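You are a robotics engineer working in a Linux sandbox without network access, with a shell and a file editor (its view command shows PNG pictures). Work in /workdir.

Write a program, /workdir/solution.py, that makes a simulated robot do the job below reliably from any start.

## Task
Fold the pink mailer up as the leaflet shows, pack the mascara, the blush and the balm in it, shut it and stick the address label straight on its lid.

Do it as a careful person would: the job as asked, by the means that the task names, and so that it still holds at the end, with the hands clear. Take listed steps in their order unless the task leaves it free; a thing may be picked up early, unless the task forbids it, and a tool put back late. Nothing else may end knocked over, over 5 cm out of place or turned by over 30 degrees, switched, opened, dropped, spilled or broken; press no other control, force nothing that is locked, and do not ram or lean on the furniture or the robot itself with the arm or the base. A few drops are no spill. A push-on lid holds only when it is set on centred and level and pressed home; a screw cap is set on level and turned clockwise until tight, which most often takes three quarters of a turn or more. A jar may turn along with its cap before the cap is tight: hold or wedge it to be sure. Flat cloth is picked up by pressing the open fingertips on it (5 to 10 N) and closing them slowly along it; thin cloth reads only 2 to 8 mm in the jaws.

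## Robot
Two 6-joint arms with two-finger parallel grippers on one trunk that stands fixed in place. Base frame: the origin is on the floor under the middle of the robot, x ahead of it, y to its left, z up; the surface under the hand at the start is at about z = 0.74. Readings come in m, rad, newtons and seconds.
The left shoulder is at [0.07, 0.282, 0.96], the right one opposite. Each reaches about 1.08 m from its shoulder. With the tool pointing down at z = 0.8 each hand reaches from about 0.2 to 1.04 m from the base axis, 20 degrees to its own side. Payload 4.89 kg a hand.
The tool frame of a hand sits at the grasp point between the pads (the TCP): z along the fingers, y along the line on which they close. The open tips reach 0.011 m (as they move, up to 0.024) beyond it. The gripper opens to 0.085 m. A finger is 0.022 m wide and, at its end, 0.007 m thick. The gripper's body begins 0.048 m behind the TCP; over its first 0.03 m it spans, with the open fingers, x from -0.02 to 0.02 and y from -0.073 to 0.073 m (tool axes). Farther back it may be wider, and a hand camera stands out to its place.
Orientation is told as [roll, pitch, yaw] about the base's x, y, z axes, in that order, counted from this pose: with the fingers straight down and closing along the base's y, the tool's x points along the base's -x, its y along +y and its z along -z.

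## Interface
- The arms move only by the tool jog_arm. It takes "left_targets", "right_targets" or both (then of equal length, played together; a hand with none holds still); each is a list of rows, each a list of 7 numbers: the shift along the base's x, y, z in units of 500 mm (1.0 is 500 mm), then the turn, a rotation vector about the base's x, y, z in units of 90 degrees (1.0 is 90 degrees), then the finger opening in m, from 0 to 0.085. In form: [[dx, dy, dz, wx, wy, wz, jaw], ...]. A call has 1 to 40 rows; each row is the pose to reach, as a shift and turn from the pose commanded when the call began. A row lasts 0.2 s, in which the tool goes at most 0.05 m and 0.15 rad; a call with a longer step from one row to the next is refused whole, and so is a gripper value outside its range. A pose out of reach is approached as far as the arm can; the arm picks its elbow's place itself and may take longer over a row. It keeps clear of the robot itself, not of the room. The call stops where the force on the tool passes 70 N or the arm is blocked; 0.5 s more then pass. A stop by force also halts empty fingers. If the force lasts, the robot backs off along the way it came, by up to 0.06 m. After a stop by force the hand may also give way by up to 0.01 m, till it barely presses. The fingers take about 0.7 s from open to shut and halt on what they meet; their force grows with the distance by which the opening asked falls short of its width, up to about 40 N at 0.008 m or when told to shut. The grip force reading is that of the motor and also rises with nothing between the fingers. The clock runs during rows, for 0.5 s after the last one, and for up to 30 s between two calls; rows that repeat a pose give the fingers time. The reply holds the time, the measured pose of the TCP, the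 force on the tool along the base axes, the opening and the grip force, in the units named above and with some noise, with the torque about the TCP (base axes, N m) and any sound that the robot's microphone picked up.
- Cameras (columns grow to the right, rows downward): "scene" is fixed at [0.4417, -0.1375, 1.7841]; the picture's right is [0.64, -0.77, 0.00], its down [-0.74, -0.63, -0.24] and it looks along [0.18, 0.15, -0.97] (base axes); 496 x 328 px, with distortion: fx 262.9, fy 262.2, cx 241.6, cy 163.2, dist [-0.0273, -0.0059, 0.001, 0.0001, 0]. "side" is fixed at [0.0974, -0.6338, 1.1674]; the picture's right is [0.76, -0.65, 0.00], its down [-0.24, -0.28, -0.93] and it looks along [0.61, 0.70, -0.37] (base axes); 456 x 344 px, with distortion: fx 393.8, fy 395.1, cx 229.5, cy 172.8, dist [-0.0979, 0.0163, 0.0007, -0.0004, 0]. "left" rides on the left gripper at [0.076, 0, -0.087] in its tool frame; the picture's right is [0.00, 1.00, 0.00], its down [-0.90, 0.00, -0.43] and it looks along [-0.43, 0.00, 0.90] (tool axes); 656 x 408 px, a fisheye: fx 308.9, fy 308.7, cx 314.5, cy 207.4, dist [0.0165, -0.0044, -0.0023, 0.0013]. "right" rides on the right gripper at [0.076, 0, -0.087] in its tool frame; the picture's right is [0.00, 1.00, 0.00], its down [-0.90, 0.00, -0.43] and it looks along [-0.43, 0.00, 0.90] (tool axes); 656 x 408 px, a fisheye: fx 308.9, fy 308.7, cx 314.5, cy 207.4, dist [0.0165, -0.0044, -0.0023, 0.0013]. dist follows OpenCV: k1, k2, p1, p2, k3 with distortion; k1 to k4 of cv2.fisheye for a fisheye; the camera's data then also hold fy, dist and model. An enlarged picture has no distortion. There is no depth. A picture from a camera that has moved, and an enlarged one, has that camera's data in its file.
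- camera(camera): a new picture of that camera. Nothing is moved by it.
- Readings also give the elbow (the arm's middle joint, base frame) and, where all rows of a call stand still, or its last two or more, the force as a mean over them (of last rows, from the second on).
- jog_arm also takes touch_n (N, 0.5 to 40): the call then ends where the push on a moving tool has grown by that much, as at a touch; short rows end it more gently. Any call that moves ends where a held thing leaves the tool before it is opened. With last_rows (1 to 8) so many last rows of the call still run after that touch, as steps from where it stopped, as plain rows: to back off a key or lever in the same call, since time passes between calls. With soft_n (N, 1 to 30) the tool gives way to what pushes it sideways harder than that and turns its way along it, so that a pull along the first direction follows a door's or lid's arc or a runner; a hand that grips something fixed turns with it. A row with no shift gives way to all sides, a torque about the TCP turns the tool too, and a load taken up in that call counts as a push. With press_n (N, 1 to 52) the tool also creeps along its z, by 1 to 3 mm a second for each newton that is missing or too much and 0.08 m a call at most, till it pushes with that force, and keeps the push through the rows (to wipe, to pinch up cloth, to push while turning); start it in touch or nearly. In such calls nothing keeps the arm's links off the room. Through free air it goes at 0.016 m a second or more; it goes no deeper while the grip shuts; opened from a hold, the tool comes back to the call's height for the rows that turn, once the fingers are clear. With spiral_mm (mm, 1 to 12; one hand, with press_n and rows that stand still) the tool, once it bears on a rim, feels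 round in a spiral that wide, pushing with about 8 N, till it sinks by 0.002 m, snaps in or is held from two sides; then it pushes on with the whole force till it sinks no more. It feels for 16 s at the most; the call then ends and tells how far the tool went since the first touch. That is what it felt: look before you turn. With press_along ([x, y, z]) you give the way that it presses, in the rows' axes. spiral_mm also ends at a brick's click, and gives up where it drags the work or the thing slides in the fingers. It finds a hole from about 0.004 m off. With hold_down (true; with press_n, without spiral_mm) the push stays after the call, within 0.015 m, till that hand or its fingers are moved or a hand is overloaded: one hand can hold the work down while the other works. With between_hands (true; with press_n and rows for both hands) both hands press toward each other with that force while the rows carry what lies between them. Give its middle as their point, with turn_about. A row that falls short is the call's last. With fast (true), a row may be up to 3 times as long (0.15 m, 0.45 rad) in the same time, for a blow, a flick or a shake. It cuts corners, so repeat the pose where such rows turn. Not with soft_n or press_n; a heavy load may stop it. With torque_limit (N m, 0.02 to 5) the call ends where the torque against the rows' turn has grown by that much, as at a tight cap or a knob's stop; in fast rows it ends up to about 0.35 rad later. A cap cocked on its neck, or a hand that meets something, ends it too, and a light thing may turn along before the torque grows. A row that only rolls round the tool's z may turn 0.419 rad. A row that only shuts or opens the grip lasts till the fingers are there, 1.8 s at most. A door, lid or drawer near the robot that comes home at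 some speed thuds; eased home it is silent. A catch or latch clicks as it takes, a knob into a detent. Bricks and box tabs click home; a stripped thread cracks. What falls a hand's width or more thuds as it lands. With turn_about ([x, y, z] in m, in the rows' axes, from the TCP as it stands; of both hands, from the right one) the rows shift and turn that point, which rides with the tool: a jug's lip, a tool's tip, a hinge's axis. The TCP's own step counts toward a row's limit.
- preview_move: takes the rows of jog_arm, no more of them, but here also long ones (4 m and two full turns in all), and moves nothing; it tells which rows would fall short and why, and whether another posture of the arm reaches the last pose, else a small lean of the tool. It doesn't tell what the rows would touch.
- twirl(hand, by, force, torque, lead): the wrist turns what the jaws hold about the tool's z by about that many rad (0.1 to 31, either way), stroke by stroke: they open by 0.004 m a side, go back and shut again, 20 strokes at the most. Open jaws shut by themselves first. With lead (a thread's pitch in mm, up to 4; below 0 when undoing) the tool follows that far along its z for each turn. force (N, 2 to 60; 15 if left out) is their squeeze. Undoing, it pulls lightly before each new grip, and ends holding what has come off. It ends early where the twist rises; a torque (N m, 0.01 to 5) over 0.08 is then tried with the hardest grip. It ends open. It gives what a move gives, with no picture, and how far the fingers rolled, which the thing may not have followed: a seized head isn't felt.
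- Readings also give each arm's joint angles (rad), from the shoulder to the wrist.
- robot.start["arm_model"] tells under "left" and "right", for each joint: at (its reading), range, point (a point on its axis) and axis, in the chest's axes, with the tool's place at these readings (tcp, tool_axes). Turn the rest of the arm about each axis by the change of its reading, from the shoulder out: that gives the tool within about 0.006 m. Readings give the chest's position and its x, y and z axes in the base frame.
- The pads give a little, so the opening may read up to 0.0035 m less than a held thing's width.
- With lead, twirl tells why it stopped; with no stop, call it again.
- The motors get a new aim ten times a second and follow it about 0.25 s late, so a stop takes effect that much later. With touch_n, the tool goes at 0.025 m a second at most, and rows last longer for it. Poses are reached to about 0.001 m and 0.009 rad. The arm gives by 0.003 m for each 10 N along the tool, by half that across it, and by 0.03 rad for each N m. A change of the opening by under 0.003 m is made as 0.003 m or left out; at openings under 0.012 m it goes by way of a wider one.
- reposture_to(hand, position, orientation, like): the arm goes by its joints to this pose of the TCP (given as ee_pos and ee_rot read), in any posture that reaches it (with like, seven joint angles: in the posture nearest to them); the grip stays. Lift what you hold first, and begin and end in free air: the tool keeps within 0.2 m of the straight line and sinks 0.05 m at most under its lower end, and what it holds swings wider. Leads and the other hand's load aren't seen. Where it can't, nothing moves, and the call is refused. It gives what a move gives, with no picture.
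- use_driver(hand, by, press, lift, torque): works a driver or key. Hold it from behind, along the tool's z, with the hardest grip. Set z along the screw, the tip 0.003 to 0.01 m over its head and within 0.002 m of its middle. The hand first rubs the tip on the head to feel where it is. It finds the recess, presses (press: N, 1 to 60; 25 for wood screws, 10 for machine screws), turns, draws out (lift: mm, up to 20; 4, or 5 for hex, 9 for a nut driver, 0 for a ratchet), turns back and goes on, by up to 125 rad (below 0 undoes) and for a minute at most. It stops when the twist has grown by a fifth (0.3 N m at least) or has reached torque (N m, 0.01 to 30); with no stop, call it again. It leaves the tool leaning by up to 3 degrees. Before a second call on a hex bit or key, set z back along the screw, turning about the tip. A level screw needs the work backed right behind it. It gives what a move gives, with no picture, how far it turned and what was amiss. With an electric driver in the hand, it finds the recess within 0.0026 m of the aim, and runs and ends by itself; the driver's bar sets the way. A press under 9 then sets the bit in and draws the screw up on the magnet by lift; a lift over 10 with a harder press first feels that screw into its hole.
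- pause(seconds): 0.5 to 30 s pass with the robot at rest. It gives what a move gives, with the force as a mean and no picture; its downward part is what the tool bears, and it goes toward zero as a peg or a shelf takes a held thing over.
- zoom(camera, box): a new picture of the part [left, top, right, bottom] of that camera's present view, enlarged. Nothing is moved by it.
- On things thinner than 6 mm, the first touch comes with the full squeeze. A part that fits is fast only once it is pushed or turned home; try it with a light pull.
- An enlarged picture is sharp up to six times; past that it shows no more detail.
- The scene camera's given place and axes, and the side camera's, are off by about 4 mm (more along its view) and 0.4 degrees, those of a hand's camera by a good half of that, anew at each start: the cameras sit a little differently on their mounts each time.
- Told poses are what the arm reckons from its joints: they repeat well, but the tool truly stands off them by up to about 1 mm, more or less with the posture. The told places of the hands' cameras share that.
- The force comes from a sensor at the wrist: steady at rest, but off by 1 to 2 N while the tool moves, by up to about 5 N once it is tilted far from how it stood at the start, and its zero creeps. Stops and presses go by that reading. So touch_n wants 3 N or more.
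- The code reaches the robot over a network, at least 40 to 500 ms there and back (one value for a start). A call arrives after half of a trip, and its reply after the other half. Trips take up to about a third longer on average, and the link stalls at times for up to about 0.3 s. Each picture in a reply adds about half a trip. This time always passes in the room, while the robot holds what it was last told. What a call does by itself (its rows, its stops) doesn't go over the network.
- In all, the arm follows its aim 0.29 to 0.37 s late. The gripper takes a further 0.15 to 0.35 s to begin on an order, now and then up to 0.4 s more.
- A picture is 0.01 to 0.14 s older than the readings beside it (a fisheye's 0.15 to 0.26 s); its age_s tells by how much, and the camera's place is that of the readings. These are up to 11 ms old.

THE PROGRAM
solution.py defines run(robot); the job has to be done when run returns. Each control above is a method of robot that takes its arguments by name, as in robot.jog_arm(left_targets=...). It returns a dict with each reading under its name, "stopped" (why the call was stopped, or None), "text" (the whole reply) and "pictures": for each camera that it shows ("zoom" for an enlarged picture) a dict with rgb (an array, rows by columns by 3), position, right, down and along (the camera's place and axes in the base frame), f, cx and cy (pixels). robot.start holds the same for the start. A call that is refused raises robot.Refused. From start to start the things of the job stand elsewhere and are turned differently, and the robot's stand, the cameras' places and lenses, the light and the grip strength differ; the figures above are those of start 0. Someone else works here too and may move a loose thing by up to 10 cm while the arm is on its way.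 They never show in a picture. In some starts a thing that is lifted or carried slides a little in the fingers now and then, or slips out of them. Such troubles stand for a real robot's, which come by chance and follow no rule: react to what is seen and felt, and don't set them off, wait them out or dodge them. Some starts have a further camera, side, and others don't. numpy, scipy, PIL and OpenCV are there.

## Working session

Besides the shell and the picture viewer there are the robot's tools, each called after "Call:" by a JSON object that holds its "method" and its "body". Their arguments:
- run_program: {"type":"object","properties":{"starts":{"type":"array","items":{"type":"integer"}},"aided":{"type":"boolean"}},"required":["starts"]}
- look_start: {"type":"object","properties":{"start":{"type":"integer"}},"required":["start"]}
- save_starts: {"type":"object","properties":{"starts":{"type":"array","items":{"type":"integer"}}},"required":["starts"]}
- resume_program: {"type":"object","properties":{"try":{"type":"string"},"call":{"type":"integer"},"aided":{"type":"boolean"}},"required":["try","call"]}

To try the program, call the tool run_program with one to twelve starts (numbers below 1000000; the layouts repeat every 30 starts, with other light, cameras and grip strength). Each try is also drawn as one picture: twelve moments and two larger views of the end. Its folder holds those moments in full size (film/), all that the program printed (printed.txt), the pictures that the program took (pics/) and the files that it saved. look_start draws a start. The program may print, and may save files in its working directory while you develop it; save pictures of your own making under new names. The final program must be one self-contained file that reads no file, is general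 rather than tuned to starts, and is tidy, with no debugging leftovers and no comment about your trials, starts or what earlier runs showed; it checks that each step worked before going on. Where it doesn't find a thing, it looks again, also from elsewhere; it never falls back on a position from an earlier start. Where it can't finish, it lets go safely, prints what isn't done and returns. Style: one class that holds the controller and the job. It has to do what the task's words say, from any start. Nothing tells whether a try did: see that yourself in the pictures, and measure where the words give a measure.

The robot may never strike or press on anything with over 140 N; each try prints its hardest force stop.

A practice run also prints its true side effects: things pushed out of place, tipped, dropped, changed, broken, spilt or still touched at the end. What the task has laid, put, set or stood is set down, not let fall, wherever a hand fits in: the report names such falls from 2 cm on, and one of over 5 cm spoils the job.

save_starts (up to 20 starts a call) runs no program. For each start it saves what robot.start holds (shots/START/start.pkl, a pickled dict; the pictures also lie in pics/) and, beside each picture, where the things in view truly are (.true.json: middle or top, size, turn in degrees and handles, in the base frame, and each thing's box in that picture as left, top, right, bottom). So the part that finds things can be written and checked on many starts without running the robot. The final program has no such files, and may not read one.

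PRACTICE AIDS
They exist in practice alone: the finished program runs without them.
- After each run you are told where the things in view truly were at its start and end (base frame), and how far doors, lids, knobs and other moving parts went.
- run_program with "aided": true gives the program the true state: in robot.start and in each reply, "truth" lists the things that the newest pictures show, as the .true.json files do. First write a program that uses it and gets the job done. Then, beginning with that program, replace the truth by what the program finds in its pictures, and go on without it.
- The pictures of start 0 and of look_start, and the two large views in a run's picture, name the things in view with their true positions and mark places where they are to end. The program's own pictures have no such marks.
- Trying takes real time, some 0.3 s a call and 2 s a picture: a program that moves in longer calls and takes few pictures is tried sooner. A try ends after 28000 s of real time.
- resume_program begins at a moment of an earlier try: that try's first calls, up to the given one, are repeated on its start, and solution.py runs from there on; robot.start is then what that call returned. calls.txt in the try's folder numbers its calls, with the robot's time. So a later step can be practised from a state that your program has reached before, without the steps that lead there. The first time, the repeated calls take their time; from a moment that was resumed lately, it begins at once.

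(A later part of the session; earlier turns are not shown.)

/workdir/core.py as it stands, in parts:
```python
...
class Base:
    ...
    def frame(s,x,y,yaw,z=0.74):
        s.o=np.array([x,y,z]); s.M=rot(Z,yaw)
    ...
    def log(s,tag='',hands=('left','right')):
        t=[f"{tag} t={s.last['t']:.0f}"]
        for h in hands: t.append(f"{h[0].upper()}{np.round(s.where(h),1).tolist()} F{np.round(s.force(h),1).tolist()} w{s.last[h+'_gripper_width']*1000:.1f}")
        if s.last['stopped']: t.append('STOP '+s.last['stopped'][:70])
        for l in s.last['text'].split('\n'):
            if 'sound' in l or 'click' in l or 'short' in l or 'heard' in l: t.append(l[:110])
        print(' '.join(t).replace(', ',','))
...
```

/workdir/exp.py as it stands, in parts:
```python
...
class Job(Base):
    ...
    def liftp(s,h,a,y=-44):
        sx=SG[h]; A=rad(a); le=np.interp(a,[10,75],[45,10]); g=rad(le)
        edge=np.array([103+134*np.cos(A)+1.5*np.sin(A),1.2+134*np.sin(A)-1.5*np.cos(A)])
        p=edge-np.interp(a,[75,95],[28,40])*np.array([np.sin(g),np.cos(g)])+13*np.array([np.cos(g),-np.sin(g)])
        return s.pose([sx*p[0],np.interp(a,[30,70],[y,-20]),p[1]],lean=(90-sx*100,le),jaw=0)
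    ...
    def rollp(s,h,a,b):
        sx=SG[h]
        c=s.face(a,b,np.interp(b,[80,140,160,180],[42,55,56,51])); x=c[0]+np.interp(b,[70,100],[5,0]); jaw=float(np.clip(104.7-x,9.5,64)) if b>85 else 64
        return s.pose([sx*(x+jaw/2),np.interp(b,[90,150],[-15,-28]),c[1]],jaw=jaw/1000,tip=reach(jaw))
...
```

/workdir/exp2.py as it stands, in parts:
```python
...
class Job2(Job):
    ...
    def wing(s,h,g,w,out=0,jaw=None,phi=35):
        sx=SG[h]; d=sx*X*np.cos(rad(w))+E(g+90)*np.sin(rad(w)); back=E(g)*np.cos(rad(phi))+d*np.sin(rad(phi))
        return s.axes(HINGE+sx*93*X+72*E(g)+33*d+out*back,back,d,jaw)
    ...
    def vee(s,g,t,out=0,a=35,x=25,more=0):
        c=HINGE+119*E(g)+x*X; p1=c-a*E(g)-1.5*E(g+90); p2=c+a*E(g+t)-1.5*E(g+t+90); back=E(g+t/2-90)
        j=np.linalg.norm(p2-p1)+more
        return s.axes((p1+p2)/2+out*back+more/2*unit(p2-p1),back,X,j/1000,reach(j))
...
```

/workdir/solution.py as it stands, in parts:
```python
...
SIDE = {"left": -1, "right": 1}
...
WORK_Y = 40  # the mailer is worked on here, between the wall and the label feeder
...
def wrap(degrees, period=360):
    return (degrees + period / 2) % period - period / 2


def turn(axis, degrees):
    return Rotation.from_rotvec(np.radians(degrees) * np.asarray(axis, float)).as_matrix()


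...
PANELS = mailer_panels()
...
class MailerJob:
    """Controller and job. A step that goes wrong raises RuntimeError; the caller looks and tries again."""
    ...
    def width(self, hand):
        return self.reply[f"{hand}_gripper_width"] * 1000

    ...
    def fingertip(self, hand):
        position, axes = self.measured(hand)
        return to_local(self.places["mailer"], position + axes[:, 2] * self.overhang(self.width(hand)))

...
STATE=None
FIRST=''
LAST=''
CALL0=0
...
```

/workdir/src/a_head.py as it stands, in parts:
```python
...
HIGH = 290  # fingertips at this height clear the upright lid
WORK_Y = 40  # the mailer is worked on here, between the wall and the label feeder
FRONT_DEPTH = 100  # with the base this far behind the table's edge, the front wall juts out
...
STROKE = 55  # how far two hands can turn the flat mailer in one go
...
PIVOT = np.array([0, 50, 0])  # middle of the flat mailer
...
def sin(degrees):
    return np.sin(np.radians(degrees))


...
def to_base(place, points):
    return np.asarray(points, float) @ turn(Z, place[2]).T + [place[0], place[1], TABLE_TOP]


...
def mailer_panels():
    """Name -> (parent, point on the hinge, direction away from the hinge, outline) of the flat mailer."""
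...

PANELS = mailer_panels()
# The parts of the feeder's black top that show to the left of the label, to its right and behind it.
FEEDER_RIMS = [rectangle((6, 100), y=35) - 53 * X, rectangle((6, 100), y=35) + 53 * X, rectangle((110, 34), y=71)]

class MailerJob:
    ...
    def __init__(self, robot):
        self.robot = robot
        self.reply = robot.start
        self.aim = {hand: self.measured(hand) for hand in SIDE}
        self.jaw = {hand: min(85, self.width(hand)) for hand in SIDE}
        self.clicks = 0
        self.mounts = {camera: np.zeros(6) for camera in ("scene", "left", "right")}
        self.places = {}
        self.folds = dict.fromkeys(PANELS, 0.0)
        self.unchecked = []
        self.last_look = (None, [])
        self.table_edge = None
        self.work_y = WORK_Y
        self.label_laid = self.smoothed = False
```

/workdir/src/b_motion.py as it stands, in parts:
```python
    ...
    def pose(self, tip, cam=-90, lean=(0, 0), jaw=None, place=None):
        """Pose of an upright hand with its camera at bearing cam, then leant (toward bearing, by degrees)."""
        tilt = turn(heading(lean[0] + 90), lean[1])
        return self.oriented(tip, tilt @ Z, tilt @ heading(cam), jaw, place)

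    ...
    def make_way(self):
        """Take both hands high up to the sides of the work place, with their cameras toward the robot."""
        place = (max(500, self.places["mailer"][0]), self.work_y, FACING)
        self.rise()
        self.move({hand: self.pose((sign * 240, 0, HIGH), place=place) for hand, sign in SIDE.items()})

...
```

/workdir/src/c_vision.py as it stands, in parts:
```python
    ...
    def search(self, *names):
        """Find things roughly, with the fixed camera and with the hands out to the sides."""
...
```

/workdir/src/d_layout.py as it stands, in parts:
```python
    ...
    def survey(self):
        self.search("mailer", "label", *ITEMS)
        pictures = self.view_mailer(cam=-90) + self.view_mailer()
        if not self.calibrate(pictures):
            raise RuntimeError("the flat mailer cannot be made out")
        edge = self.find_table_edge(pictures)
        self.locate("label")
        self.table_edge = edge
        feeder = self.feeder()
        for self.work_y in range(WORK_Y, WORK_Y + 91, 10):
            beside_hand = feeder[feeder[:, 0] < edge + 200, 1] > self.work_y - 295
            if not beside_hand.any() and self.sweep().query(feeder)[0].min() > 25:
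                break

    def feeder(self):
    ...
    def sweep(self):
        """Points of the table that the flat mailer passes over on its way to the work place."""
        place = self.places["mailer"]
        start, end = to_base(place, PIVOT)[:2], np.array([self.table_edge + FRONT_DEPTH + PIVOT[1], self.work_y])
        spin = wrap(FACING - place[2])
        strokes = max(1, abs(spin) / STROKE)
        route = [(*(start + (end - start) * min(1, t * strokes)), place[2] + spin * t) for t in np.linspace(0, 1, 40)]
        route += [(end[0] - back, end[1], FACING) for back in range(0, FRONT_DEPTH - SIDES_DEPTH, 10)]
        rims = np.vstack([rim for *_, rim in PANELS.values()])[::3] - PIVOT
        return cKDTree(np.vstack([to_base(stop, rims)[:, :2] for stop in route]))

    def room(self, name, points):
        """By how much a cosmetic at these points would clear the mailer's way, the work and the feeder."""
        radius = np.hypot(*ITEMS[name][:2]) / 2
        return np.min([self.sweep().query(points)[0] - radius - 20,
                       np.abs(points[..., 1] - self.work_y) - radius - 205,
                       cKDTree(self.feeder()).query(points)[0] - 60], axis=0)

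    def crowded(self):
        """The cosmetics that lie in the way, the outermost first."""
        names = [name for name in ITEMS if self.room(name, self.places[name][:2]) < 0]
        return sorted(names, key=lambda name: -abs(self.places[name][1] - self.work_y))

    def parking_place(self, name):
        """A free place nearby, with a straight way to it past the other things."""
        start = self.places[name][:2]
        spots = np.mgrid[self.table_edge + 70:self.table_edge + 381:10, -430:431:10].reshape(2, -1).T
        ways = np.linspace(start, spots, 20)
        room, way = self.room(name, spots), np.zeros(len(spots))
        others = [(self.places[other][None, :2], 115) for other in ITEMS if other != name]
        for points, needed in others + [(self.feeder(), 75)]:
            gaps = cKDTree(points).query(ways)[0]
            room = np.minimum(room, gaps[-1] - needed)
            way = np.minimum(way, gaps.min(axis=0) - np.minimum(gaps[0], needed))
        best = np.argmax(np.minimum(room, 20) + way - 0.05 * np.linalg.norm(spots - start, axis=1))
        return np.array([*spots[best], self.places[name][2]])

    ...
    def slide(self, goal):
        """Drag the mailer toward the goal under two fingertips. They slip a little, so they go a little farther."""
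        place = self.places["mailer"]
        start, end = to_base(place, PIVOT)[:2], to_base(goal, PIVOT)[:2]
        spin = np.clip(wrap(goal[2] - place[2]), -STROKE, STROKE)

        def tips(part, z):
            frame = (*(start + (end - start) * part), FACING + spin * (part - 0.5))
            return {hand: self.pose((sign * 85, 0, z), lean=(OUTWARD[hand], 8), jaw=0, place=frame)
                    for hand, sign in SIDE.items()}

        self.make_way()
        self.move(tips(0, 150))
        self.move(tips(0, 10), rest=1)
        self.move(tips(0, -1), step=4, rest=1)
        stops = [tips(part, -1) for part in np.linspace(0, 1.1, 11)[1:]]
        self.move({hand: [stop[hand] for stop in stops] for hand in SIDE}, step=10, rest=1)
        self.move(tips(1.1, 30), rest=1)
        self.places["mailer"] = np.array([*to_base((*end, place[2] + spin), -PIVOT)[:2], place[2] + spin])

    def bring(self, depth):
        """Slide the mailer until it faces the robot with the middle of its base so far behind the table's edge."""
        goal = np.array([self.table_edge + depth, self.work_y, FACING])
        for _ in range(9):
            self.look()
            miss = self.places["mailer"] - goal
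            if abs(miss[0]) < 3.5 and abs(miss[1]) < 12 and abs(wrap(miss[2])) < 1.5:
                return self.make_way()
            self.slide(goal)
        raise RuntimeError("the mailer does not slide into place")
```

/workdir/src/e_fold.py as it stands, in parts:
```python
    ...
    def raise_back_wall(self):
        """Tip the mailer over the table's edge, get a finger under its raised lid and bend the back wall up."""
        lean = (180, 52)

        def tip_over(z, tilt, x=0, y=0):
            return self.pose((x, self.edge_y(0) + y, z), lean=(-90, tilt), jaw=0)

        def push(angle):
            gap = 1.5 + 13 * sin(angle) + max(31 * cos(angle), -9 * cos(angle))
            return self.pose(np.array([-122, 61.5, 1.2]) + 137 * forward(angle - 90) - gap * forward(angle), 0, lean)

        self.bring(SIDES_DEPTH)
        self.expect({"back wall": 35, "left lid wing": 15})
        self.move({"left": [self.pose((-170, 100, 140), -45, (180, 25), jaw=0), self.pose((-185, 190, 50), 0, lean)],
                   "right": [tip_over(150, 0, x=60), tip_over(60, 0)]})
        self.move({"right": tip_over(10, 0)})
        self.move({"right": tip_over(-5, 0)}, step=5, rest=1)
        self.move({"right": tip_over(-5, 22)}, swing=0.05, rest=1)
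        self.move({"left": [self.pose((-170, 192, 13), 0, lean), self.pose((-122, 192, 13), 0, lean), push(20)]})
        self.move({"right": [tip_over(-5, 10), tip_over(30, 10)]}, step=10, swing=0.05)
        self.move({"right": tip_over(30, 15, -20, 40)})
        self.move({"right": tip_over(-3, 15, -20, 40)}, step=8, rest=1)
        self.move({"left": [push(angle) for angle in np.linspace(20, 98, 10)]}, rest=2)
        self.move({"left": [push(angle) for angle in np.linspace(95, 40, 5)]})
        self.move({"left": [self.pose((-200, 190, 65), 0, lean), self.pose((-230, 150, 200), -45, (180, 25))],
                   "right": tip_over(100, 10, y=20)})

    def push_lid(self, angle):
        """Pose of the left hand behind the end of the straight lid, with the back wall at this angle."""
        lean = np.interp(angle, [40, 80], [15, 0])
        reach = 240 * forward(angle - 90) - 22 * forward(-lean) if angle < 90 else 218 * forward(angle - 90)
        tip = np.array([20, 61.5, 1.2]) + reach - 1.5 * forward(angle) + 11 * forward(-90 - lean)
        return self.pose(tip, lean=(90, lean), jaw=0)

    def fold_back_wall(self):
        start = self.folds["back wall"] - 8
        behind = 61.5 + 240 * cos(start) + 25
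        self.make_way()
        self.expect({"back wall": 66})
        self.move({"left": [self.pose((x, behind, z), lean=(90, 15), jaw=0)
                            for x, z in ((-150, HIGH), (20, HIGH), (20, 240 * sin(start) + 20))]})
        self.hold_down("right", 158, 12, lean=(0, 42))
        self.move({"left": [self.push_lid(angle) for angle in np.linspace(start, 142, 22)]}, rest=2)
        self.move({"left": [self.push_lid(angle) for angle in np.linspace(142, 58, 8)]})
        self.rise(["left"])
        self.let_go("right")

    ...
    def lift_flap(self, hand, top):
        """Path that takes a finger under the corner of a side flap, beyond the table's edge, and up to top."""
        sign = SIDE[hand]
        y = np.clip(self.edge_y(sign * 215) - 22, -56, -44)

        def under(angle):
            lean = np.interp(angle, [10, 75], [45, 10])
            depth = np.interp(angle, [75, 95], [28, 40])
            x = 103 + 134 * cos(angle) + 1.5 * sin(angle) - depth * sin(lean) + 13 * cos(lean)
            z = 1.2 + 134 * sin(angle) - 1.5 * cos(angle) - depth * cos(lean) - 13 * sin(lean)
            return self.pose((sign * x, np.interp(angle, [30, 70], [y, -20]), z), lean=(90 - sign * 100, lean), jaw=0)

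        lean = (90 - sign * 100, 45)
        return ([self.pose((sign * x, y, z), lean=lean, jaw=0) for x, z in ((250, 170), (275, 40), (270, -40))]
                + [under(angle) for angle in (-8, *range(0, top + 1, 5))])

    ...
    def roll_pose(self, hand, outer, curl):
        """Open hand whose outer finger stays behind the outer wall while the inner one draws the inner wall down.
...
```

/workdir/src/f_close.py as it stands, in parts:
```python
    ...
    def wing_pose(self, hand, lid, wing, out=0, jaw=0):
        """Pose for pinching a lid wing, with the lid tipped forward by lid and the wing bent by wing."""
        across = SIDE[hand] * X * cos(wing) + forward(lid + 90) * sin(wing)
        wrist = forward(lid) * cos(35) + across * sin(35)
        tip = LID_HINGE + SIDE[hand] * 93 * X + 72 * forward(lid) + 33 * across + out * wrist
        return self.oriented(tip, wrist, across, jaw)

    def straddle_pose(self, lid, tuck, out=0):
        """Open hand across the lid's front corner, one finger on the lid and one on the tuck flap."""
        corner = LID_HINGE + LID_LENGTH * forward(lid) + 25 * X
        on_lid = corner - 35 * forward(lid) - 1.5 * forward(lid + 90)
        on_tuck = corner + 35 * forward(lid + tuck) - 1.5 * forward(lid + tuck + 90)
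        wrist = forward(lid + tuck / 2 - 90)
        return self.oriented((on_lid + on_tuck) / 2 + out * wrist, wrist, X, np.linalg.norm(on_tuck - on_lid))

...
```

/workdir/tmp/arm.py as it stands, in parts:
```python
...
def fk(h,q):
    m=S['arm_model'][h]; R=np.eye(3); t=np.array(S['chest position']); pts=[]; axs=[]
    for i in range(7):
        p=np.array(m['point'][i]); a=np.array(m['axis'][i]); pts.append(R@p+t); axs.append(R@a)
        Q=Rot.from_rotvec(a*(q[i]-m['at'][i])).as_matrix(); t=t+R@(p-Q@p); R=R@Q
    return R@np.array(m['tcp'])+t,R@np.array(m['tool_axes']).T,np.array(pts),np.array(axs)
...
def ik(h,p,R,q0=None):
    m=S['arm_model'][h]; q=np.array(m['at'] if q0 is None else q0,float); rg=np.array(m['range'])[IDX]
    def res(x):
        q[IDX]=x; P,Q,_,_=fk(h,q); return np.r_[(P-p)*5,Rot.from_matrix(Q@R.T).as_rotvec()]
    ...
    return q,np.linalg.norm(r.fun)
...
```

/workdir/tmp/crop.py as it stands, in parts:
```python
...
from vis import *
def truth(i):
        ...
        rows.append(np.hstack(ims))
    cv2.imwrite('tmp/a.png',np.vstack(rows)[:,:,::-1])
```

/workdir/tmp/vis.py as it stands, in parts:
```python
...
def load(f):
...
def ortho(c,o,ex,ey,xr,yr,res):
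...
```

```bash
cd /workdir; wc -l src/*
cat > tmp/dev.py <<'E'


# ======================= DEV ONLY =======================
import pickle, time, traceback
class Spy:
    def __init__(s, robot): s.r=robot; s.start=robot.start; s.Refused=robot.Refused; s.n=CALL0; s.truth={}; s.log=open('log.txt','w'); s.job=None
    def __getattr__(s, name):
        f=getattr(s.r,name)
        def call(**k):
            s.n+=1
            r=f(**k)
            for t in r.get('truth') or []: s.truth[t['name']]=t
            j=s.job; t=f"{s.n} {name} t={r.get('t',0):.0f} "+'<'.join(fr.name+':'+str(fr.lineno) for fr in traceback.extract_stack()[-2:-6:-1] if fr.name not in('move','achieve','run','devrun'))
            if name=='jog_arm' and 'mailer' in j.places:
                old,j.reply=j.reply,r
                for h in SIDE:
                    if h+'_targets' in k or np.linalg.norm(r[h+'_wrist_force'])>3: t+=f" {h[0].upper()}{np.round(j.fingertip(h)).astype(int).tolist()} F{np.round(np.array(r[h+'_wrist_force'])@turn(Z,j.places['mailer'][2])).astype(int).tolist()} w{j.width(h):.1f} g{r[h+'_grasp_force']:.0f}".replace(', ',',')
                j.reply=old
                if r['stopped']: t+=' STOP '+r['stopped'][:110]
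                t+=' '.join(re.findall(r'heard:.*',r['text']))
                if 'short' in r['text']: t+=' '+' '.join(l[:100] for l in r['text'].split('\n') if 'short' in l)
                t+=' | '+s.folds()
            s.log.write(t+'\n'); s.log.flush()
            return r
        return call
    def folds(s):
        o=[]; m=s.truth.get('pink mailer')
        if m: o.append(f"M{m['centre'][0]*1000:.0f},{m['centre'][1]*1000:.0f},{m['yaw']:.0f}"+(f" tilt{m['tilt']}" if m['tilt'] else ''))
        for p in PANELS:
            t=s.truth.get('pink mailer '+p)
            if t and 'now' in t and abs(t['now'])>2 and abs(t['now']-90)>1.5: o.append(f"{short(p)}={t['now']:.0f}")
        return ' '.join(o)
def short(p): return ''.join(w[0] for w in p.split()[:-1]).upper()+p.split()[-1][:4]
class Dev(MailerJob):
    def say(s,*a): s.robot.log.write('## '+' '.join(map(str,a))+'\n')
    def state(s): return {k:getattr(s,k) for k in vars(s) if k not in('robot','reply','last_look')}
    def fit_mailer(s,pictures,panels):
        share=super().fit_mailer(pictures,panels); T=s.robot.truth; p=s.places['mailer']; m=T.get('pink mailer')
        o=f"look share {share:.2f} at {np.round(p,1).tolist()}"
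        if m: o+=f" err {p[0]-m['centre'][0]*1000:.1f},{p[1]-m['centre'][1]*1000:.1f},{wrap(p[2]-m['yaw']):.1f}"
        for n in PANELS:
            tr=T.get('pink mailer '+n,{}).get('now')
            if n in panels or (tr is not None and abs(tr-s.folds[n])>6): o+=f" {short(n)} {s.folds[n]:.0f}"+(f"/{tr:.0f}" if tr is not None else '')
        s.say(o); pickle.dump(s.state(),open(f'look_{s.robot.n}.pkl','wb')); return share
    def locate(s,name):
        h=super().locate(name); t=s.robot.truth.get({'label':'address label'}.get(name,name)); p=s.places[name]
        s.say('locate',name,np.round(p,1),*([f"err {p[0]-t['centre'][0]*1000:.1f},{p[1]-t['centre'][1]*1000:.1f},{wrap(p[2]-t['yaw'],90):.1f}"] if t else [])); return h
    def spot(s,name,pictures):
        p,sc=super().spot(name,pictures); s.say('spot',name,p,round(float(sc),2)); return p,sc
    def calibrate(s,p):
        g=super().calibrate(p); s.say('calib',g,{k:np.round(v,2).tolist() for k,v in s.mounts.items()}); return g
    def survey(s):
        super().survey(); s.say('edge',s.table_edge,'work_y',s.work_y)
    def plan(s):
        steps=super().plan(); names=[t for t,*_ in steps]
        a=[i for i,t in enumerate(names) if FIRST in t][0]; b=[i for i,t in enumerate(names) if LAST in t][-1]
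        return steps[a:b+1]
    def achieve(s,title,action,done):
        def act():
            s.say('STEP',title,'call',s.robot.n); pickle.dump((title,s.state()),open(f'state_{s.robot.n}.pkl','wb')); action()
        super().achieve(title,act,done)
def run(robot):
    spy=Spy(robot); j=spy.job=Dev(spy); t0=time.time()
    if STATE: vars(j).update(pickle.loads(STATE)[1])
    j.run()
    print(f"calls {spy.n} t={j.reply['t']:.0f} real {time.time()-t0:.0f}s",spy.folds())
E
cat > tmp/build.py <<'E'
"""build.py final | dev [LAST] | resume RUN CALL [LAST]"""
import sys,glob,pickle
src=''.join(open(f).read() for f in sorted(glob.glob('/workdir/src/*.py')))
a=sys.argv[1:]
if a[0]!='final':
    state,first,last,call=None,'','',0
    if a[0]=='resume':
        d=glob.glob(f'/workdir/runs/{int(a[1]):03d}_*')[0]; call=int(a[2]); state=open(f'{d}/state_{call}.pkl','rb').read(); first=pickle.loads(state)[0]; last=a[3] if len(a)>3 else ''
        print(d,first)
    elif len(a)>1: last=a[1]
    src+=f"\nSTATE={state!r}\nFIRST={first!r}\nLAST={last!r}\nCALL0={call}\n"+open('/workdir/tmp/dev.py').read()
compile(src,'s','exec'); open('/workdir/solution.py','w').write(src)
E
python3 tmp/build.py dev; python3 -m pyflakes solution.py 2>/dev/null | head
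cat > tmp/t3.py <<'E'
# compare ported geometry with the experiment code, and try the layout planning on true positions
import sys,pickle,glob; sys.path.insert(0,'tmp')
exec(''.join(open(f).read() for f in sorted(glob.glob('src/*.py'))))
from crop import truth
from vis import load,ortho
class R: pass
r=R(); r.start=pickle.load(open('shots/0/start.pkl','rb'))
old={}; exec(open('core.py').read()+open('exp.py').read()+open('exp2.py').read(),old)
o=old['Job2'](r); o.frame(.46,.09,-90); j=MailerJob(r); j.places['mailer']=np.array([460,90,-90.]); j.table_edge=442
def d(a,b): return np.round([np.linalg.norm(a[0]*1000-b[0]),np.abs(a[1]-b[1]).max()],2).tolist()
print([d(o.rollp('right',90,b),j.roll_pose('right',90,b)) for b in (30,95,150,180)])
print(d(o.liftp('left',40),j.lift_flap('left',40)[-1]),d(o.wing('left',20,100),j.wing_pose('left',20,100)),d(o.vee(50,80),j.straddle_pose(50,80)))
for i in range(30):
    T=truth(i); j=MailerJob(r)
    for n,tn,off in(('mailer','pink mailer',0),('label','address label',0),('balm','balm',0),('mascara','mascara',90),('blush','blush',90)):
        t=T[tn]; j.places[n]=np.array([t['centre'][0]*1000,t['centre'][1]*1000,t['yaw']+off])
    c=load(f'shots/{i}/pics/000_scene.png'); im=ortho(c,[0,0,.74],[0,-1,0],[1,0,0],(-.55,.5),(.25,.65),.002).astype(float).mean(2)
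    edge=j.table_edge=round((650-(np.median(im[:-2]-im[2:],1).argmax()+1)*2)/50)*50-3
    im2=ortho(c,[0,0,.74],[0,-1,0],[1,0,0],(-.85,-.45),(edge/1000+.02,edge/1000+.55),.002).astype(float)[...,2]
    wall=850-(np.median(im2[:,2:]-im2[:,:-2],0).argmax()+1)*2
    feeder=j.feeder()
    for j.work_y in range(WORK_Y,WORK_Y+91,10):
        b=feeder[feeder[:,0]<edge+200,1]>j.work_y-295
        if not b.any() and j.sweep().query(feeder)[0].min()>25: break
    s=f"{i} edge {edge} wall {wall} y{j.work_y} gap {j.sweep().query(feeder)[0].min():.0f}"
    for n in j.crowded():
        p=j.parking_place(n); s+=f" | {n} {j.places[n][:2].round().astype(int).tolist()}->{p[:2].astype(int).tolist()} {j.room(n,p[:2]):.0f}"; j.places[n]=p
    print(s)
E
python3 tmp/t3.py
```

```text
  148 src/a_head.py
  137 src/b_motion.py
  293 src/c_vision.py
  125 src/d_layout.py
  191 src/e_fold.py
  193 src/f_close.py
 1087 total
[[0.0, 0.0], [0.0, 0.0], [0.0, 0.0], [0.07, 0.0]]
[0.0, 0.0] [0.0, 0.0] [0.0, 0.0]
0 edge 447 wall 640 y40 gap 39 | blush [520, 375]->[517, 410] 20
1 edge 447 wall 590 y40 gap 88 | mascara [756, 293]->[787, 330] 21
2 edge 397 wall 642 y80 gap 30 | blush [529, 327]->[487, 410] 20
3 edge 397 wall 594 y40 gap 63 | balm [516, -283]->[517, -310] 25 | blush [484, 336]->[477, 370] 22
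4 edge 397 wall 694 y40 gap 153 | blush [799, 233]->[567, 410] 26
5 edge 397 wall 608 y40 gap 30 | mascara [514, 380]->[517, 420] 29 | balm [458, -151]->[467, -280] 22
6 edge 497 wall 584 y40 gap 72 | blush [586, 351]->[567, 370] 22 | balm [716, -193]->[877, -220] 24 | mascara [878, 266]->[877, 330] 21
7 edge 397 wall 638 y40 gap 115 | balm [851, -101]->[477, -270] 22
8 edge 497 wall 600 y130 gap 14 | balm [664, -390]->[597, -390] 39 | blush [564, 341]->[567, 430] -5 | mascara [761, 312]->[837, 420] 21
9 edge 397 wall 570 y40 gap 126 | mascara [715, 202]->[767, 320] 25
10 edge 397 wall 560 y40 gap 114 | mascara [818, 243]->[777, 300] 5
11 edge 497 wall 638 y40 gap 45 | mascara [744, 316]->[877, 390] 22
12 edge 447 wall 646 y40 gap 69 | balm [639, -183]->[747, -220] 24
13 edge 397 wall 752 y60 gap 77 | blush [475, 353]->[467, 390] 21 | balm [487, -218]->[467, -230] 2 | mascara [740, 313]->[757, 340] 25
14 edge 497 wall 598 y40 gap 26 | balm [866, -134]->[727, 290] 14
15 edge 397 wall 640 y40 gap 38 | balm [601, -296]->[547, -280] 22 | blush [793, 190]->[717, 310] 25
16 edge 447 wall 646 y40 gap 29 | blush [521, 284]->[517, 360] 20 | balm [532, -201]->[527, -270] 22
17 edge 397 wall 698 y40 gap 73 | balm [580, -165]->[467, -270] 22
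18 edge 497 wall 596 y130 gap 24 | blush [868, 294]->[867, 400] 25
19 edge 447 wall 640 y80 gap 65 | mascara [752, 288]->[737, 370] 21 | blush [836, 269]->[827, 310] -15
20 edge 497 wall 840 y60 gap 26 | balm [652, -186]->[637, -270] 22 | mascara [571, 256]->[567, 390] 23
21 edge 397 wall 654 y40 gap 50 | blush [594, 351]->[537, 400] 23
22 edge 497 wall 608 y40 gap 102 | balm [666, -162]->[587, -290] 23
23 edge 397 wall 576 y40 gap 38 | blush [553, 312]->[577, 350] 22 | mascara [717, 292]->[717, 320] 25
24 edge 497 wall 590 y40 gap 151 | blush [899, 262]->[877, 310] 25
25 edge 397 wall 598 y130 gap 15 | mascara [763, 361]->[767, 410] 25 | blush [465, 253]->[627, 430] 22
26 edge 447 wall 582 y40 gap 69 | mascara [652, 350]->[647, 380] 21 | blush [554, 237]->[517, 420] 75
27 edge 497 wall 594 y40 gap 57 | mascara [829, 287]->[827, 320] 25
28 edge 397 wall 594 y40 gap 65 | balm [482, -326]->[467, -260] 9 | blush [582, 291]->[617, 320] 21
29 edge 447 wall 640 y130 gap 3 | mascara [613, 328]->[667, 430] 21 | blush [798, 270]->[807, 400] 25
```

```bash
cd /workdir; cat > tmp/t4.py <<'E'
import sys,pickle,glob; sys.path.insert(0,'tmp')
exec(''.join(open(f).read() for f in sorted(glob.glob('src/*.py'))))
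from arm import ik,fk
class R: pass
r=R(); r.start=pickle.load(open('shots/0/start.pkl','rb'))
class F(MailerJob):
    q={'left':None,'right':None}
    def move(s,paths,step=40,swing=.13,**k):
        paths={h:p if isinstance(p,list) else [p] for h,p in paths.items()}
        for h,rows in s.rows(paths,60,.3).items():
            for p,A,jw in rows:
                s.q[h],e=ik(h,p/1000,A,s.q[h]); pts=fk(h,s.q[h])[2]*1000; s.rec.append((h,e,pts[3:],p,s.q[h].copy()))
            s.aim[h]=(p,A); s.jaw[h]=jw
    def measured(s,h): return s.aim[h] if hasattr(s,'jaw') else super().measured(h)
    def look(s): pass
    def bring(s,d): s.places['mailer']=np.array([s.table_edge+d,s.work_y,-90.]); s.make_way()
    def load(s,h): return 12
    def width(s,h): return 9.
for edge in eval(sys.argv[1]):
    j=F(r); j.table_edge=edge; j.places['mailer']=np.array([edge+100,40,-90.]); print('edge',edge)
    j.hold_down=lambda hand,x,y,lean,cam=-90: j.move({hand:[j.pose((x,y,z),cam,lean,jaw=0) for z in (HIGH,4)]})
    for t,a,_ in j.plan()[2:]:
        if 'pack' in t or 'lay the' in t: continue
        j.rec=[]; a(); j.make_way()
        L=[x for x in j.rec if x[0]=='left']; k=max(L,key=lambda x:x[2][:,1].max()); w=max(j.rec,key=lambda x:x[1]); z=min(j.rec,key=lambda x:x[2][1:3,2].min())
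        print(f"{t:28s} maxy {k[2][:,1].round().tolist()} at {k[3].round().tolist()} | ikerr {w[1]:.3f}",(w[0],w[3].round().tolist(),w[4].round(1).tolist()) if w[1]>.005 else '',f"| minz {z[2][1:3,2].min()-740:.0f}")
E
python3 tmp/t4.py '[397,497]'; python3 - <<'E'
import sys; sys.path.insert(0,'tmp')
from crop import *
ims=[]
for i in (10,9,23,26,6,0):
    c=load(f'shots/{i}/pics/000_left.png'); im=ortho(c,[0,0,.74],[0,-1,0],[1,0,0],(-.75,-.4),(.35,.9),.0014).copy()
    for y in (550,600,650,700): cv2.line(im,(int((750-y)/1.4),0),(int((750-y)/1.4),40),(255,0,0),1)
    cv2.putText(im,str(i),(2,60),0,.6,(255,255,0),1); ims.append(im)
cv2.imwrite('tmp/a.png',np.hstack(ims)[:,:,::-1])
E
```

```text
edge 397
fold the front wall up       maxy [418.0, 439.0, 312.0, 318.0] at [638.0, 318.0, 1027.0] | ikerr 0.000  | minz 171
raise the back wall          maxy [477.0, 543.0, 422.0, 371.0] at [605.0, 259.0, 820.0] | ikerr 0.000  | minz 197
fold the back wall up        maxy [414.0, 408.0, 281.0, 280.0] at [500.0, 280.0, 1054.0] | ikerr 0.000  | minz 204
fold the right ears in       maxy [426.0, 312.0, 191.0, 127.0] at [430.0, 78.0, 1053.0] | ikerr 0.000  | minz 220
fold the left ears in        maxy [439.0, 492.0, 370.0, 332.0] at [475.0, 240.0, 828.0] | ikerr 0.000  | minz 236
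raise the left side wall     maxy [564.0, 529.0, 436.0, 426.0] at [368.0, 327.0, 717.0] | ikerr 0.000  | minz 179
lock the right side wall     maxy [433.0, 321.0, 199.0, 132.0] at [410.0, 79.0, 1052.0] | ikerr 0.000  | minz 133
lock the left side wall      maxy [564.0, 529.0, 436.0, 426.0] at [368.0, 327.0, 717.0] | ikerr 0.000  | minz 122
crease the tuck flap         maxy [418.0, 353.0, 228.0, 210.0] at [458.0, 210.0, 983.0] | ikerr 0.000  | minz 124
shut the lid                 maxy [435.0, 468.0, 341.0, 294.0] at [741.0, 215.0, 948.0] | ikerr 0.000  | minz 92
press the label on           maxy [412.0, 408.0, 281.0, 280.0] at [640.0, 280.0, 1054.0] | ikerr 0.000  | minz 318
edge 497
fold the front wall up       maxy [416.0, 429.0, 302.0, 305.0] at [641.0, 305.0, 1036.0] | ikerr 0.000  | minz 167
raise the back wall          maxy [481.0, 549.0, 426.0, 371.0] at [705.0, 259.0, 820.0] | ikerr 0.000  | minz 194
fold the back wall up        maxy [413.0, 408.0, 281.0, 280.0] at [515.0, 280.0, 1054.0] | ikerr 0.200 ('left', [822.0, 20.0, 1053.0], [0.3, 1.1, 0.0, 0.0, 1.1, 1.5, 0.3]) | minz 204
fold the right ears in       maxy [414.0, 385.0, 258.0, 242.0] at [519.0, 230.0, 1054.0] | ikerr 0.000  | minz 222
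fold the left ears in        maxy [435.0, 499.0, 376.0, 337.0] at [515.0, 245.0, 868.0] | ikerr 0.000  | minz 234
raise the left side wall     maxy [480.0, 558.0, 450.0, 431.0] at [468.0, 332.0, 797.0] | ikerr 0.000  | minz 166
lock the right side wall     maxy [416.0, 365.0, 239.0, 207.0] at [512.0, 179.0, 1053.0] | ikerr 0.000  | minz 138
lock the left side wall      maxy [480.0, 558.0, 450.0, 431.0] at [468.0, 332.0, 797.0] | ikerr 0.000  | minz 127
crease the tuck flap         maxy [413.0, 408.0, 281.0, 280.0] at [515.0, 280.0, 1054.0] | ikerr 0.000  | minz 124
shut the lid                 maxy [435.0, 468.0, 341.0, 294.0] at [741.0, 215.0, 948.0] | ikerr 0.000  | minz 92
press the label on           maxy [412.0, 408.0, 281.0, 280.0] at [640.0, 280.0, 1054.0] | ikerr 0.000  | minz 318
```

View /workdir/tmp/a.png

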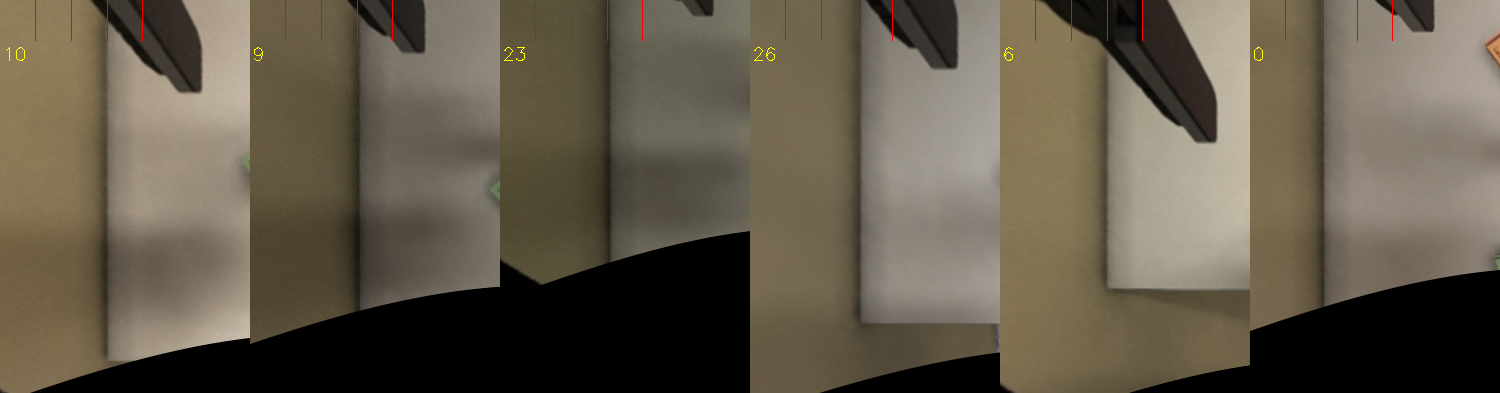

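```bash
cd /workdir; cat > tmp/ed.py <<'E'
def rep(f,*pairs):
    p='/workdir/src/'+f; import glob; p=glob.glob(p+'*')[0]; s=open(p).read()
    for a,b in zip(pairs[::2],pairs[1::2]):
        assert s.count(a)==1,(f,s.count(a),a); s=s.replace(a,b)
    open(p,'w').write(s)
def fun(f,name,new):
    """replace one method"""
    import glob,re; p=glob.glob('/workdir/src/'+f+'*')[0]; s=open(p).read()
    m=re.search(r'(    @staticmethod\n)?    def '+name+r'\(.*?(?=\n    @static|\n    def |\n    # ---|\n\ndef run|\Z)',s,re.S); assert m,name
    open(p,'w').write(s[:m.start()]+new.strip('\n')+'\n'+s[m.end():] if new.strip() else s[:m.start()]+s[m.end()+1:])
E
python3 - <<'E'
import sys; sys.path.insert(0,'tmp')
from ed import *
rep('a',"WORK_Y = 40  # the mailer is worked on here, between the wall and the label feeder","WORK_Y = range(20, 111, 10)  # the mailer is worked on as far from the wall as the label feeder allows",
 "self.work_y = WORK_Y\n","self.work_y = WORK_Y[0]\n")
rep('d','''        for self.work_y in range(WORK_Y, WORK_Y + 91, 10):
            beside_hand = feeder[feeder[:, 0] < edge + 200, 1] > self.work_y - 295
            if not beside_hand.any() and self.sweep().query(feeder)[0].min() > 25:
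                break
''','''        gap = cKDTree(to_base(self.places["mailer"], FLAT)[:, :2]).query(feeder)[0].min()
        for self.work_y in WORK_Y:
            beside_hand = feeder[feeder[:, 0] < edge + 200, 1] > self.work_y - 290
            if not beside_hand.any() and self.sweep().query(feeder)[0].min() > min(20, gap - 3):
                break
''',
'''        strokes = max(1, abs(spin) / STROKE)
        route = [(*(start + (end - start) * min(1, t * strokes)), place[2] + spin * t) for t in np.linspace(0, 1, 40)]
''','''        route = [(*middle, place[2]) for middle in np.linspace(start, end, 20)]
        route += [(*end, place[2] + part) for part in np.linspace(0, spin, 40)]
''','''        rims = np.vstack([rim for *_, rim in PANELS.values()])[::3] - PIVOT
        return cKDTree(np.vstack([to_base(stop, rims)[:, :2] for stop in route]))''','''        return cKDTree(np.vstack([to_base(stop, FLAT - PIVOT)[:, :2] for stop in route]))''',
"- radius - 20,","- radius - 10,","- radius - 205,","- radius - 195,",
"self.table_edge + 381:10, -430:431:10]","self.table_edge + 401:10, -430:self.work_y + 371:10]",
"np.minimum(room, 20) + way","np.minimum(room, 15) + way",
"spin = np.clip(wrap(goal[2] - place[2]), -STROKE, STROKE)","most = STROKE if np.linalg.norm(end - start) < 30 else 3\n        spin = np.clip(wrap(goal[2] - place[2]), -most, most)",
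"for _ in range(9):","for _ in range(10):")
rep('a','PANELS = mailer_panels()\n','PANELS = mailer_panels()\nFLAT = np.vstack([rim for *_, rim in PANELS.values()])[::3]\n')
rep('e',"[10, 75], [45, 10]","[10, 75], [35, 10]","lean = (90 - sign * 100, 45)","lean = (90 - sign * 100, 35)","((250, 170), (275, 40), (270, -40))","((230, 170), (265, 40), (255, -45))",
"self.pose((-200, 190, 65), 0, lean), self.pose((-230, 150, 200), -45, (180, 25))","self.pose((-185, 190, 65), 0, lean), self.pose((-220, 150, 200), -45, (180, 25))",
"np.array([20, 61.5, 1.2]) + reach","np.array([0, 61.5, 1.2]) + reach",
"((-150, HIGH), (20, HIGH), (20, 240 * sin(start) + 20))","((-190, 240 * sin(start) + 100), (0, 240 * sin(start) + 100),\n                                         (0, 240 * sin(start) + 20))")
t=open('tmp/t3.py').read()
a=t.index("    for j.work_y"); b=t.index("    s=f")
t=t[:a]+'''    gap = cKDTree(to_base(j.places["mailer"], FLAT)[:, :2]).query(feeder)[0].min()
    for j.work_y in WORK_Y:
        b=feeder[feeder[:,0]<edge+200,1]>j.work_y-290
        if not b.any() and j.sweep().query(feeder)[0].min()>min(20,gap-3): break
'''+t[b:]
open('tmp/t3.py','w').write(t)
E
python3 tmp/t3.py | tail -30; sed -i 's/edge+100,40,/edge+100,20,/' tmp/t4.py; python3 tmp/t4.py '[397,497]' | grep -E 'edge|back wall|left side'; python3 tmp/build.py dev
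```

```text
0 edge 447 wall 640 y30 gap 21
1 edge 447 wall 590 y20 gap 88 | balm [738, -245]->[677, -290] 18
2 edge 397 wall 642 y60 gap 20 | blush [529, 327]->[527, 380] 16
3 edge 397 wall 594 y20 gap 63
4 edge 397 wall 694 y20 gap 105 | blush [799, 233]->[787, 260] 5
5 edge 397 wall 608 y30 gap 20 | balm [458, -151]->[467, -280] 23
6 edge 497 wall 584 y30 gap 62 | mascara [878, 266]->[877, 290] 15 | balm [716, -193]->[857, -210] 14
7 edge 397 wall 638 y20 gap 83 | balm [851, -101]->[797, -220] 14
8 edge 497 wall 600 y20 gap 14 | balm [664, -390]->[607, -410] 30 | mascara [761, 312]->[767, 330] 17
9 edge 397 wall 570 y20 gap 125 | mascara [715, 202]->[737, 280] 15
10 edge 397 wall 560 y20 gap 114 | mascara [818, 243]->[797, 280] 15
11 edge 497 wall 638 y20 gap 30 | mascara [744, 316]->[897, 360] 15
12 edge 447 wall 646 y30 gap 57 | balm [639, -183]->[737, -220] 24
13 edge 397 wall 752 y50 gap 68 | balm [487, -218]->[467, -230] 2
14 edge 497 wall 598 y20 gap 26 | balm [866, -134]->[727, 270] 18
15 edge 397 wall 640 y20 gap 37 | balm [601, -296]->[557, -270] 15 | blush [793, 190]->[797, 270] 15
16 edge 447 wall 646 y20 gap 29 | blush [521, 284]->[517, 330] 15 | balm [532, -201]->[527, -280] 22
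17 edge 397 wall 698 y40 gap 73 | balm [580, -165]->[467, -260] 22
18 edge 497 wall 596 y50 gap 21 | balm [567, -229]->[567, -250] 12
19 edge 447 wall 640 y80 gap 65 | mascara [752, 288]->[737, 360] 22 | blush [836, 269]->[847, 320] 5
20 edge 497 wall 840 y40 gap 26 | balm [652, -186]->[637, -280] 22 | mascara [571, 256]->[567, 370] 22
21 edge 397 wall 654 y20 gap 35
22 edge 497 wall 608 y20 gap 82 | balm [666, -162]->[577, -290] 16
23 edge 397 wall 576 y30 gap 35 | blush [553, 312]->[557, 330] 16
24 edge 497 wall 590 y20 gap 140
25 edge 397 wall 598 y20 gap 15 | blush [465, 253]->[467, 330] 15
26 edge 447 wall 582 y20 gap 69 | blush [554, 237]->[517, 330] 15
27 edge 497 wall 594 y20 gap 57
28 edge 397 wall 594 y20 gap 41 | balm [482, -326]->[467, -280] 13
29 edge 447 wall 640 y20 gap 3 | mascara [613, 328]->[617, 350] 15 | blush [798, 270]->[797, 290] 16 | balm [628, -225]->[597, -280] 23
edge 397
raise the back wall          maxy [467.0, 515.0, 392.0, 336.0] at [605.0, 224.0, 805.0] | ikerr 0.000  | minz 192
fold the back wall up        maxy [415.0, 393.0, 266.0, 260.0] at [500.0, 260.0, 1054.0] | ikerr 0.000  | minz 209
raise the left side wall     maxy [523.0, 489.0, 378.0, 369.0] at [369.0, 289.0, 715.0] | ikerr 0.000  | minz 185
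lock the left side wall      maxy [523.0, 489.0, 378.0, 369.0] at [369.0, 289.0, 715.0] | ikerr 0.000  | minz 124
edge 497
raise the back wall          maxy [469.0, 520.0, 395.0, 336.0] at [705.0, 224.0, 805.0] | ikerr 0.000  | minz 190
fold the back wall up        maxy [414.0, 392.0, 266.0, 260.0] at [515.0, 260.0, 1054.0] | ikerr 0.111 ('left', [822.0, 20.0, 972.0], [0.3, 1.2, 0.0, 0.0, 1.1, 1.5, 0.3]) | minz 208
raise the left side wall     maxy [454.0, 514.0, 397.0, 379.0] at [469.0, 299.0, 800.0] | ikerr 0.000  | minz 178
lock the left side wall      maxy [454.0, 514.0, 397.0, 379.0] at [469.0, 299.0, 800.0] | ikerr 0.000  | minz 129
```

```bash
cd /workdir; cat > tmp/t5.py <<'E'
exec(open('tmp/t4.py').read().split('for edge in')[0])
j=F(r); j.places['mailer']=np.array([518,20,-90.]); q=None
for a in (60,50,40,30,25,15):
    p,A,_=j.push_lid(a); q,e=ik('left',p/1000,A,q); print(a,p.round(),round(e,3),q.round(2))
for y,z,le in((305,200,0),(305,130,10),(305,130,15),(300,110,15)):
    p,A,_=j.pose((0,y,z),lean=(90,le)); q,e=ik('left',p/1000,A,None); print(y,z,le,round(e,3),q.round(2))
E
python3 tmp/t5.py
```

```text
60 [712.  20. 949.] 0.0 [0.36 0.77 0.   0.97 1.61 1.52 0.36]
50 [746.  20. 924.] 0.0 [0.34 0.91 0.   0.76 1.49 1.51 0.33]
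40 [775.  20. 893.] 0.0 [0.32 1.09 0.   0.5  1.34 1.49 0.31]
30 [799.  20. 859.] 0.0 [0.31 1.21 0.   0.35 1.3  1.49 0.3 ]
25 [809.  20. 840.] 0.0 [0.31 1.27 0.   0.26 1.29 1.49 0.3 ]
15 [823.  20. 801.] 0.0 [0.3  1.43 0.   0.04 1.22 1.49 0.29]
305 200 0 0.0 [0.33 1.01 0.   0.51 1.52 1.57 0.33]
305 130 10 0.0 [0.31 1.3  0.   0.08 1.21 1.52 0.31]
305 130 15 0.066 [0.3  1.32 0.   0.03 1.16 1.49 0.29]
300 110 15 0.039 [0.3  1.35 0.   0.03 1.16 1.49 0.29]
```

```bash
cd /workdir; python3 - <<'E'
import sys; sys.path.insert(0,'tmp')
from ed import *
rep('e','''        self.move({"left": [self.pose((x, behind, z), lean=(90, 15), jaw=0)
                            for x, z in ((-190, 240 * sin(start) + 100), (0, 240 * sin(start) + 100),
                                         (0, 240 * sin(start) + 20))]})
''','''        self.move({"left": [self.pose((x, behind, 240 * sin(start) + z), jaw=0) for x, z in ((-190, 90), (0, 90), (0, 0))]})
''',"[40, 80], [15, 0]","[40, 80], [13, 0]")
E
python3 tmp/build.py dev
```

```text
(no output)
```

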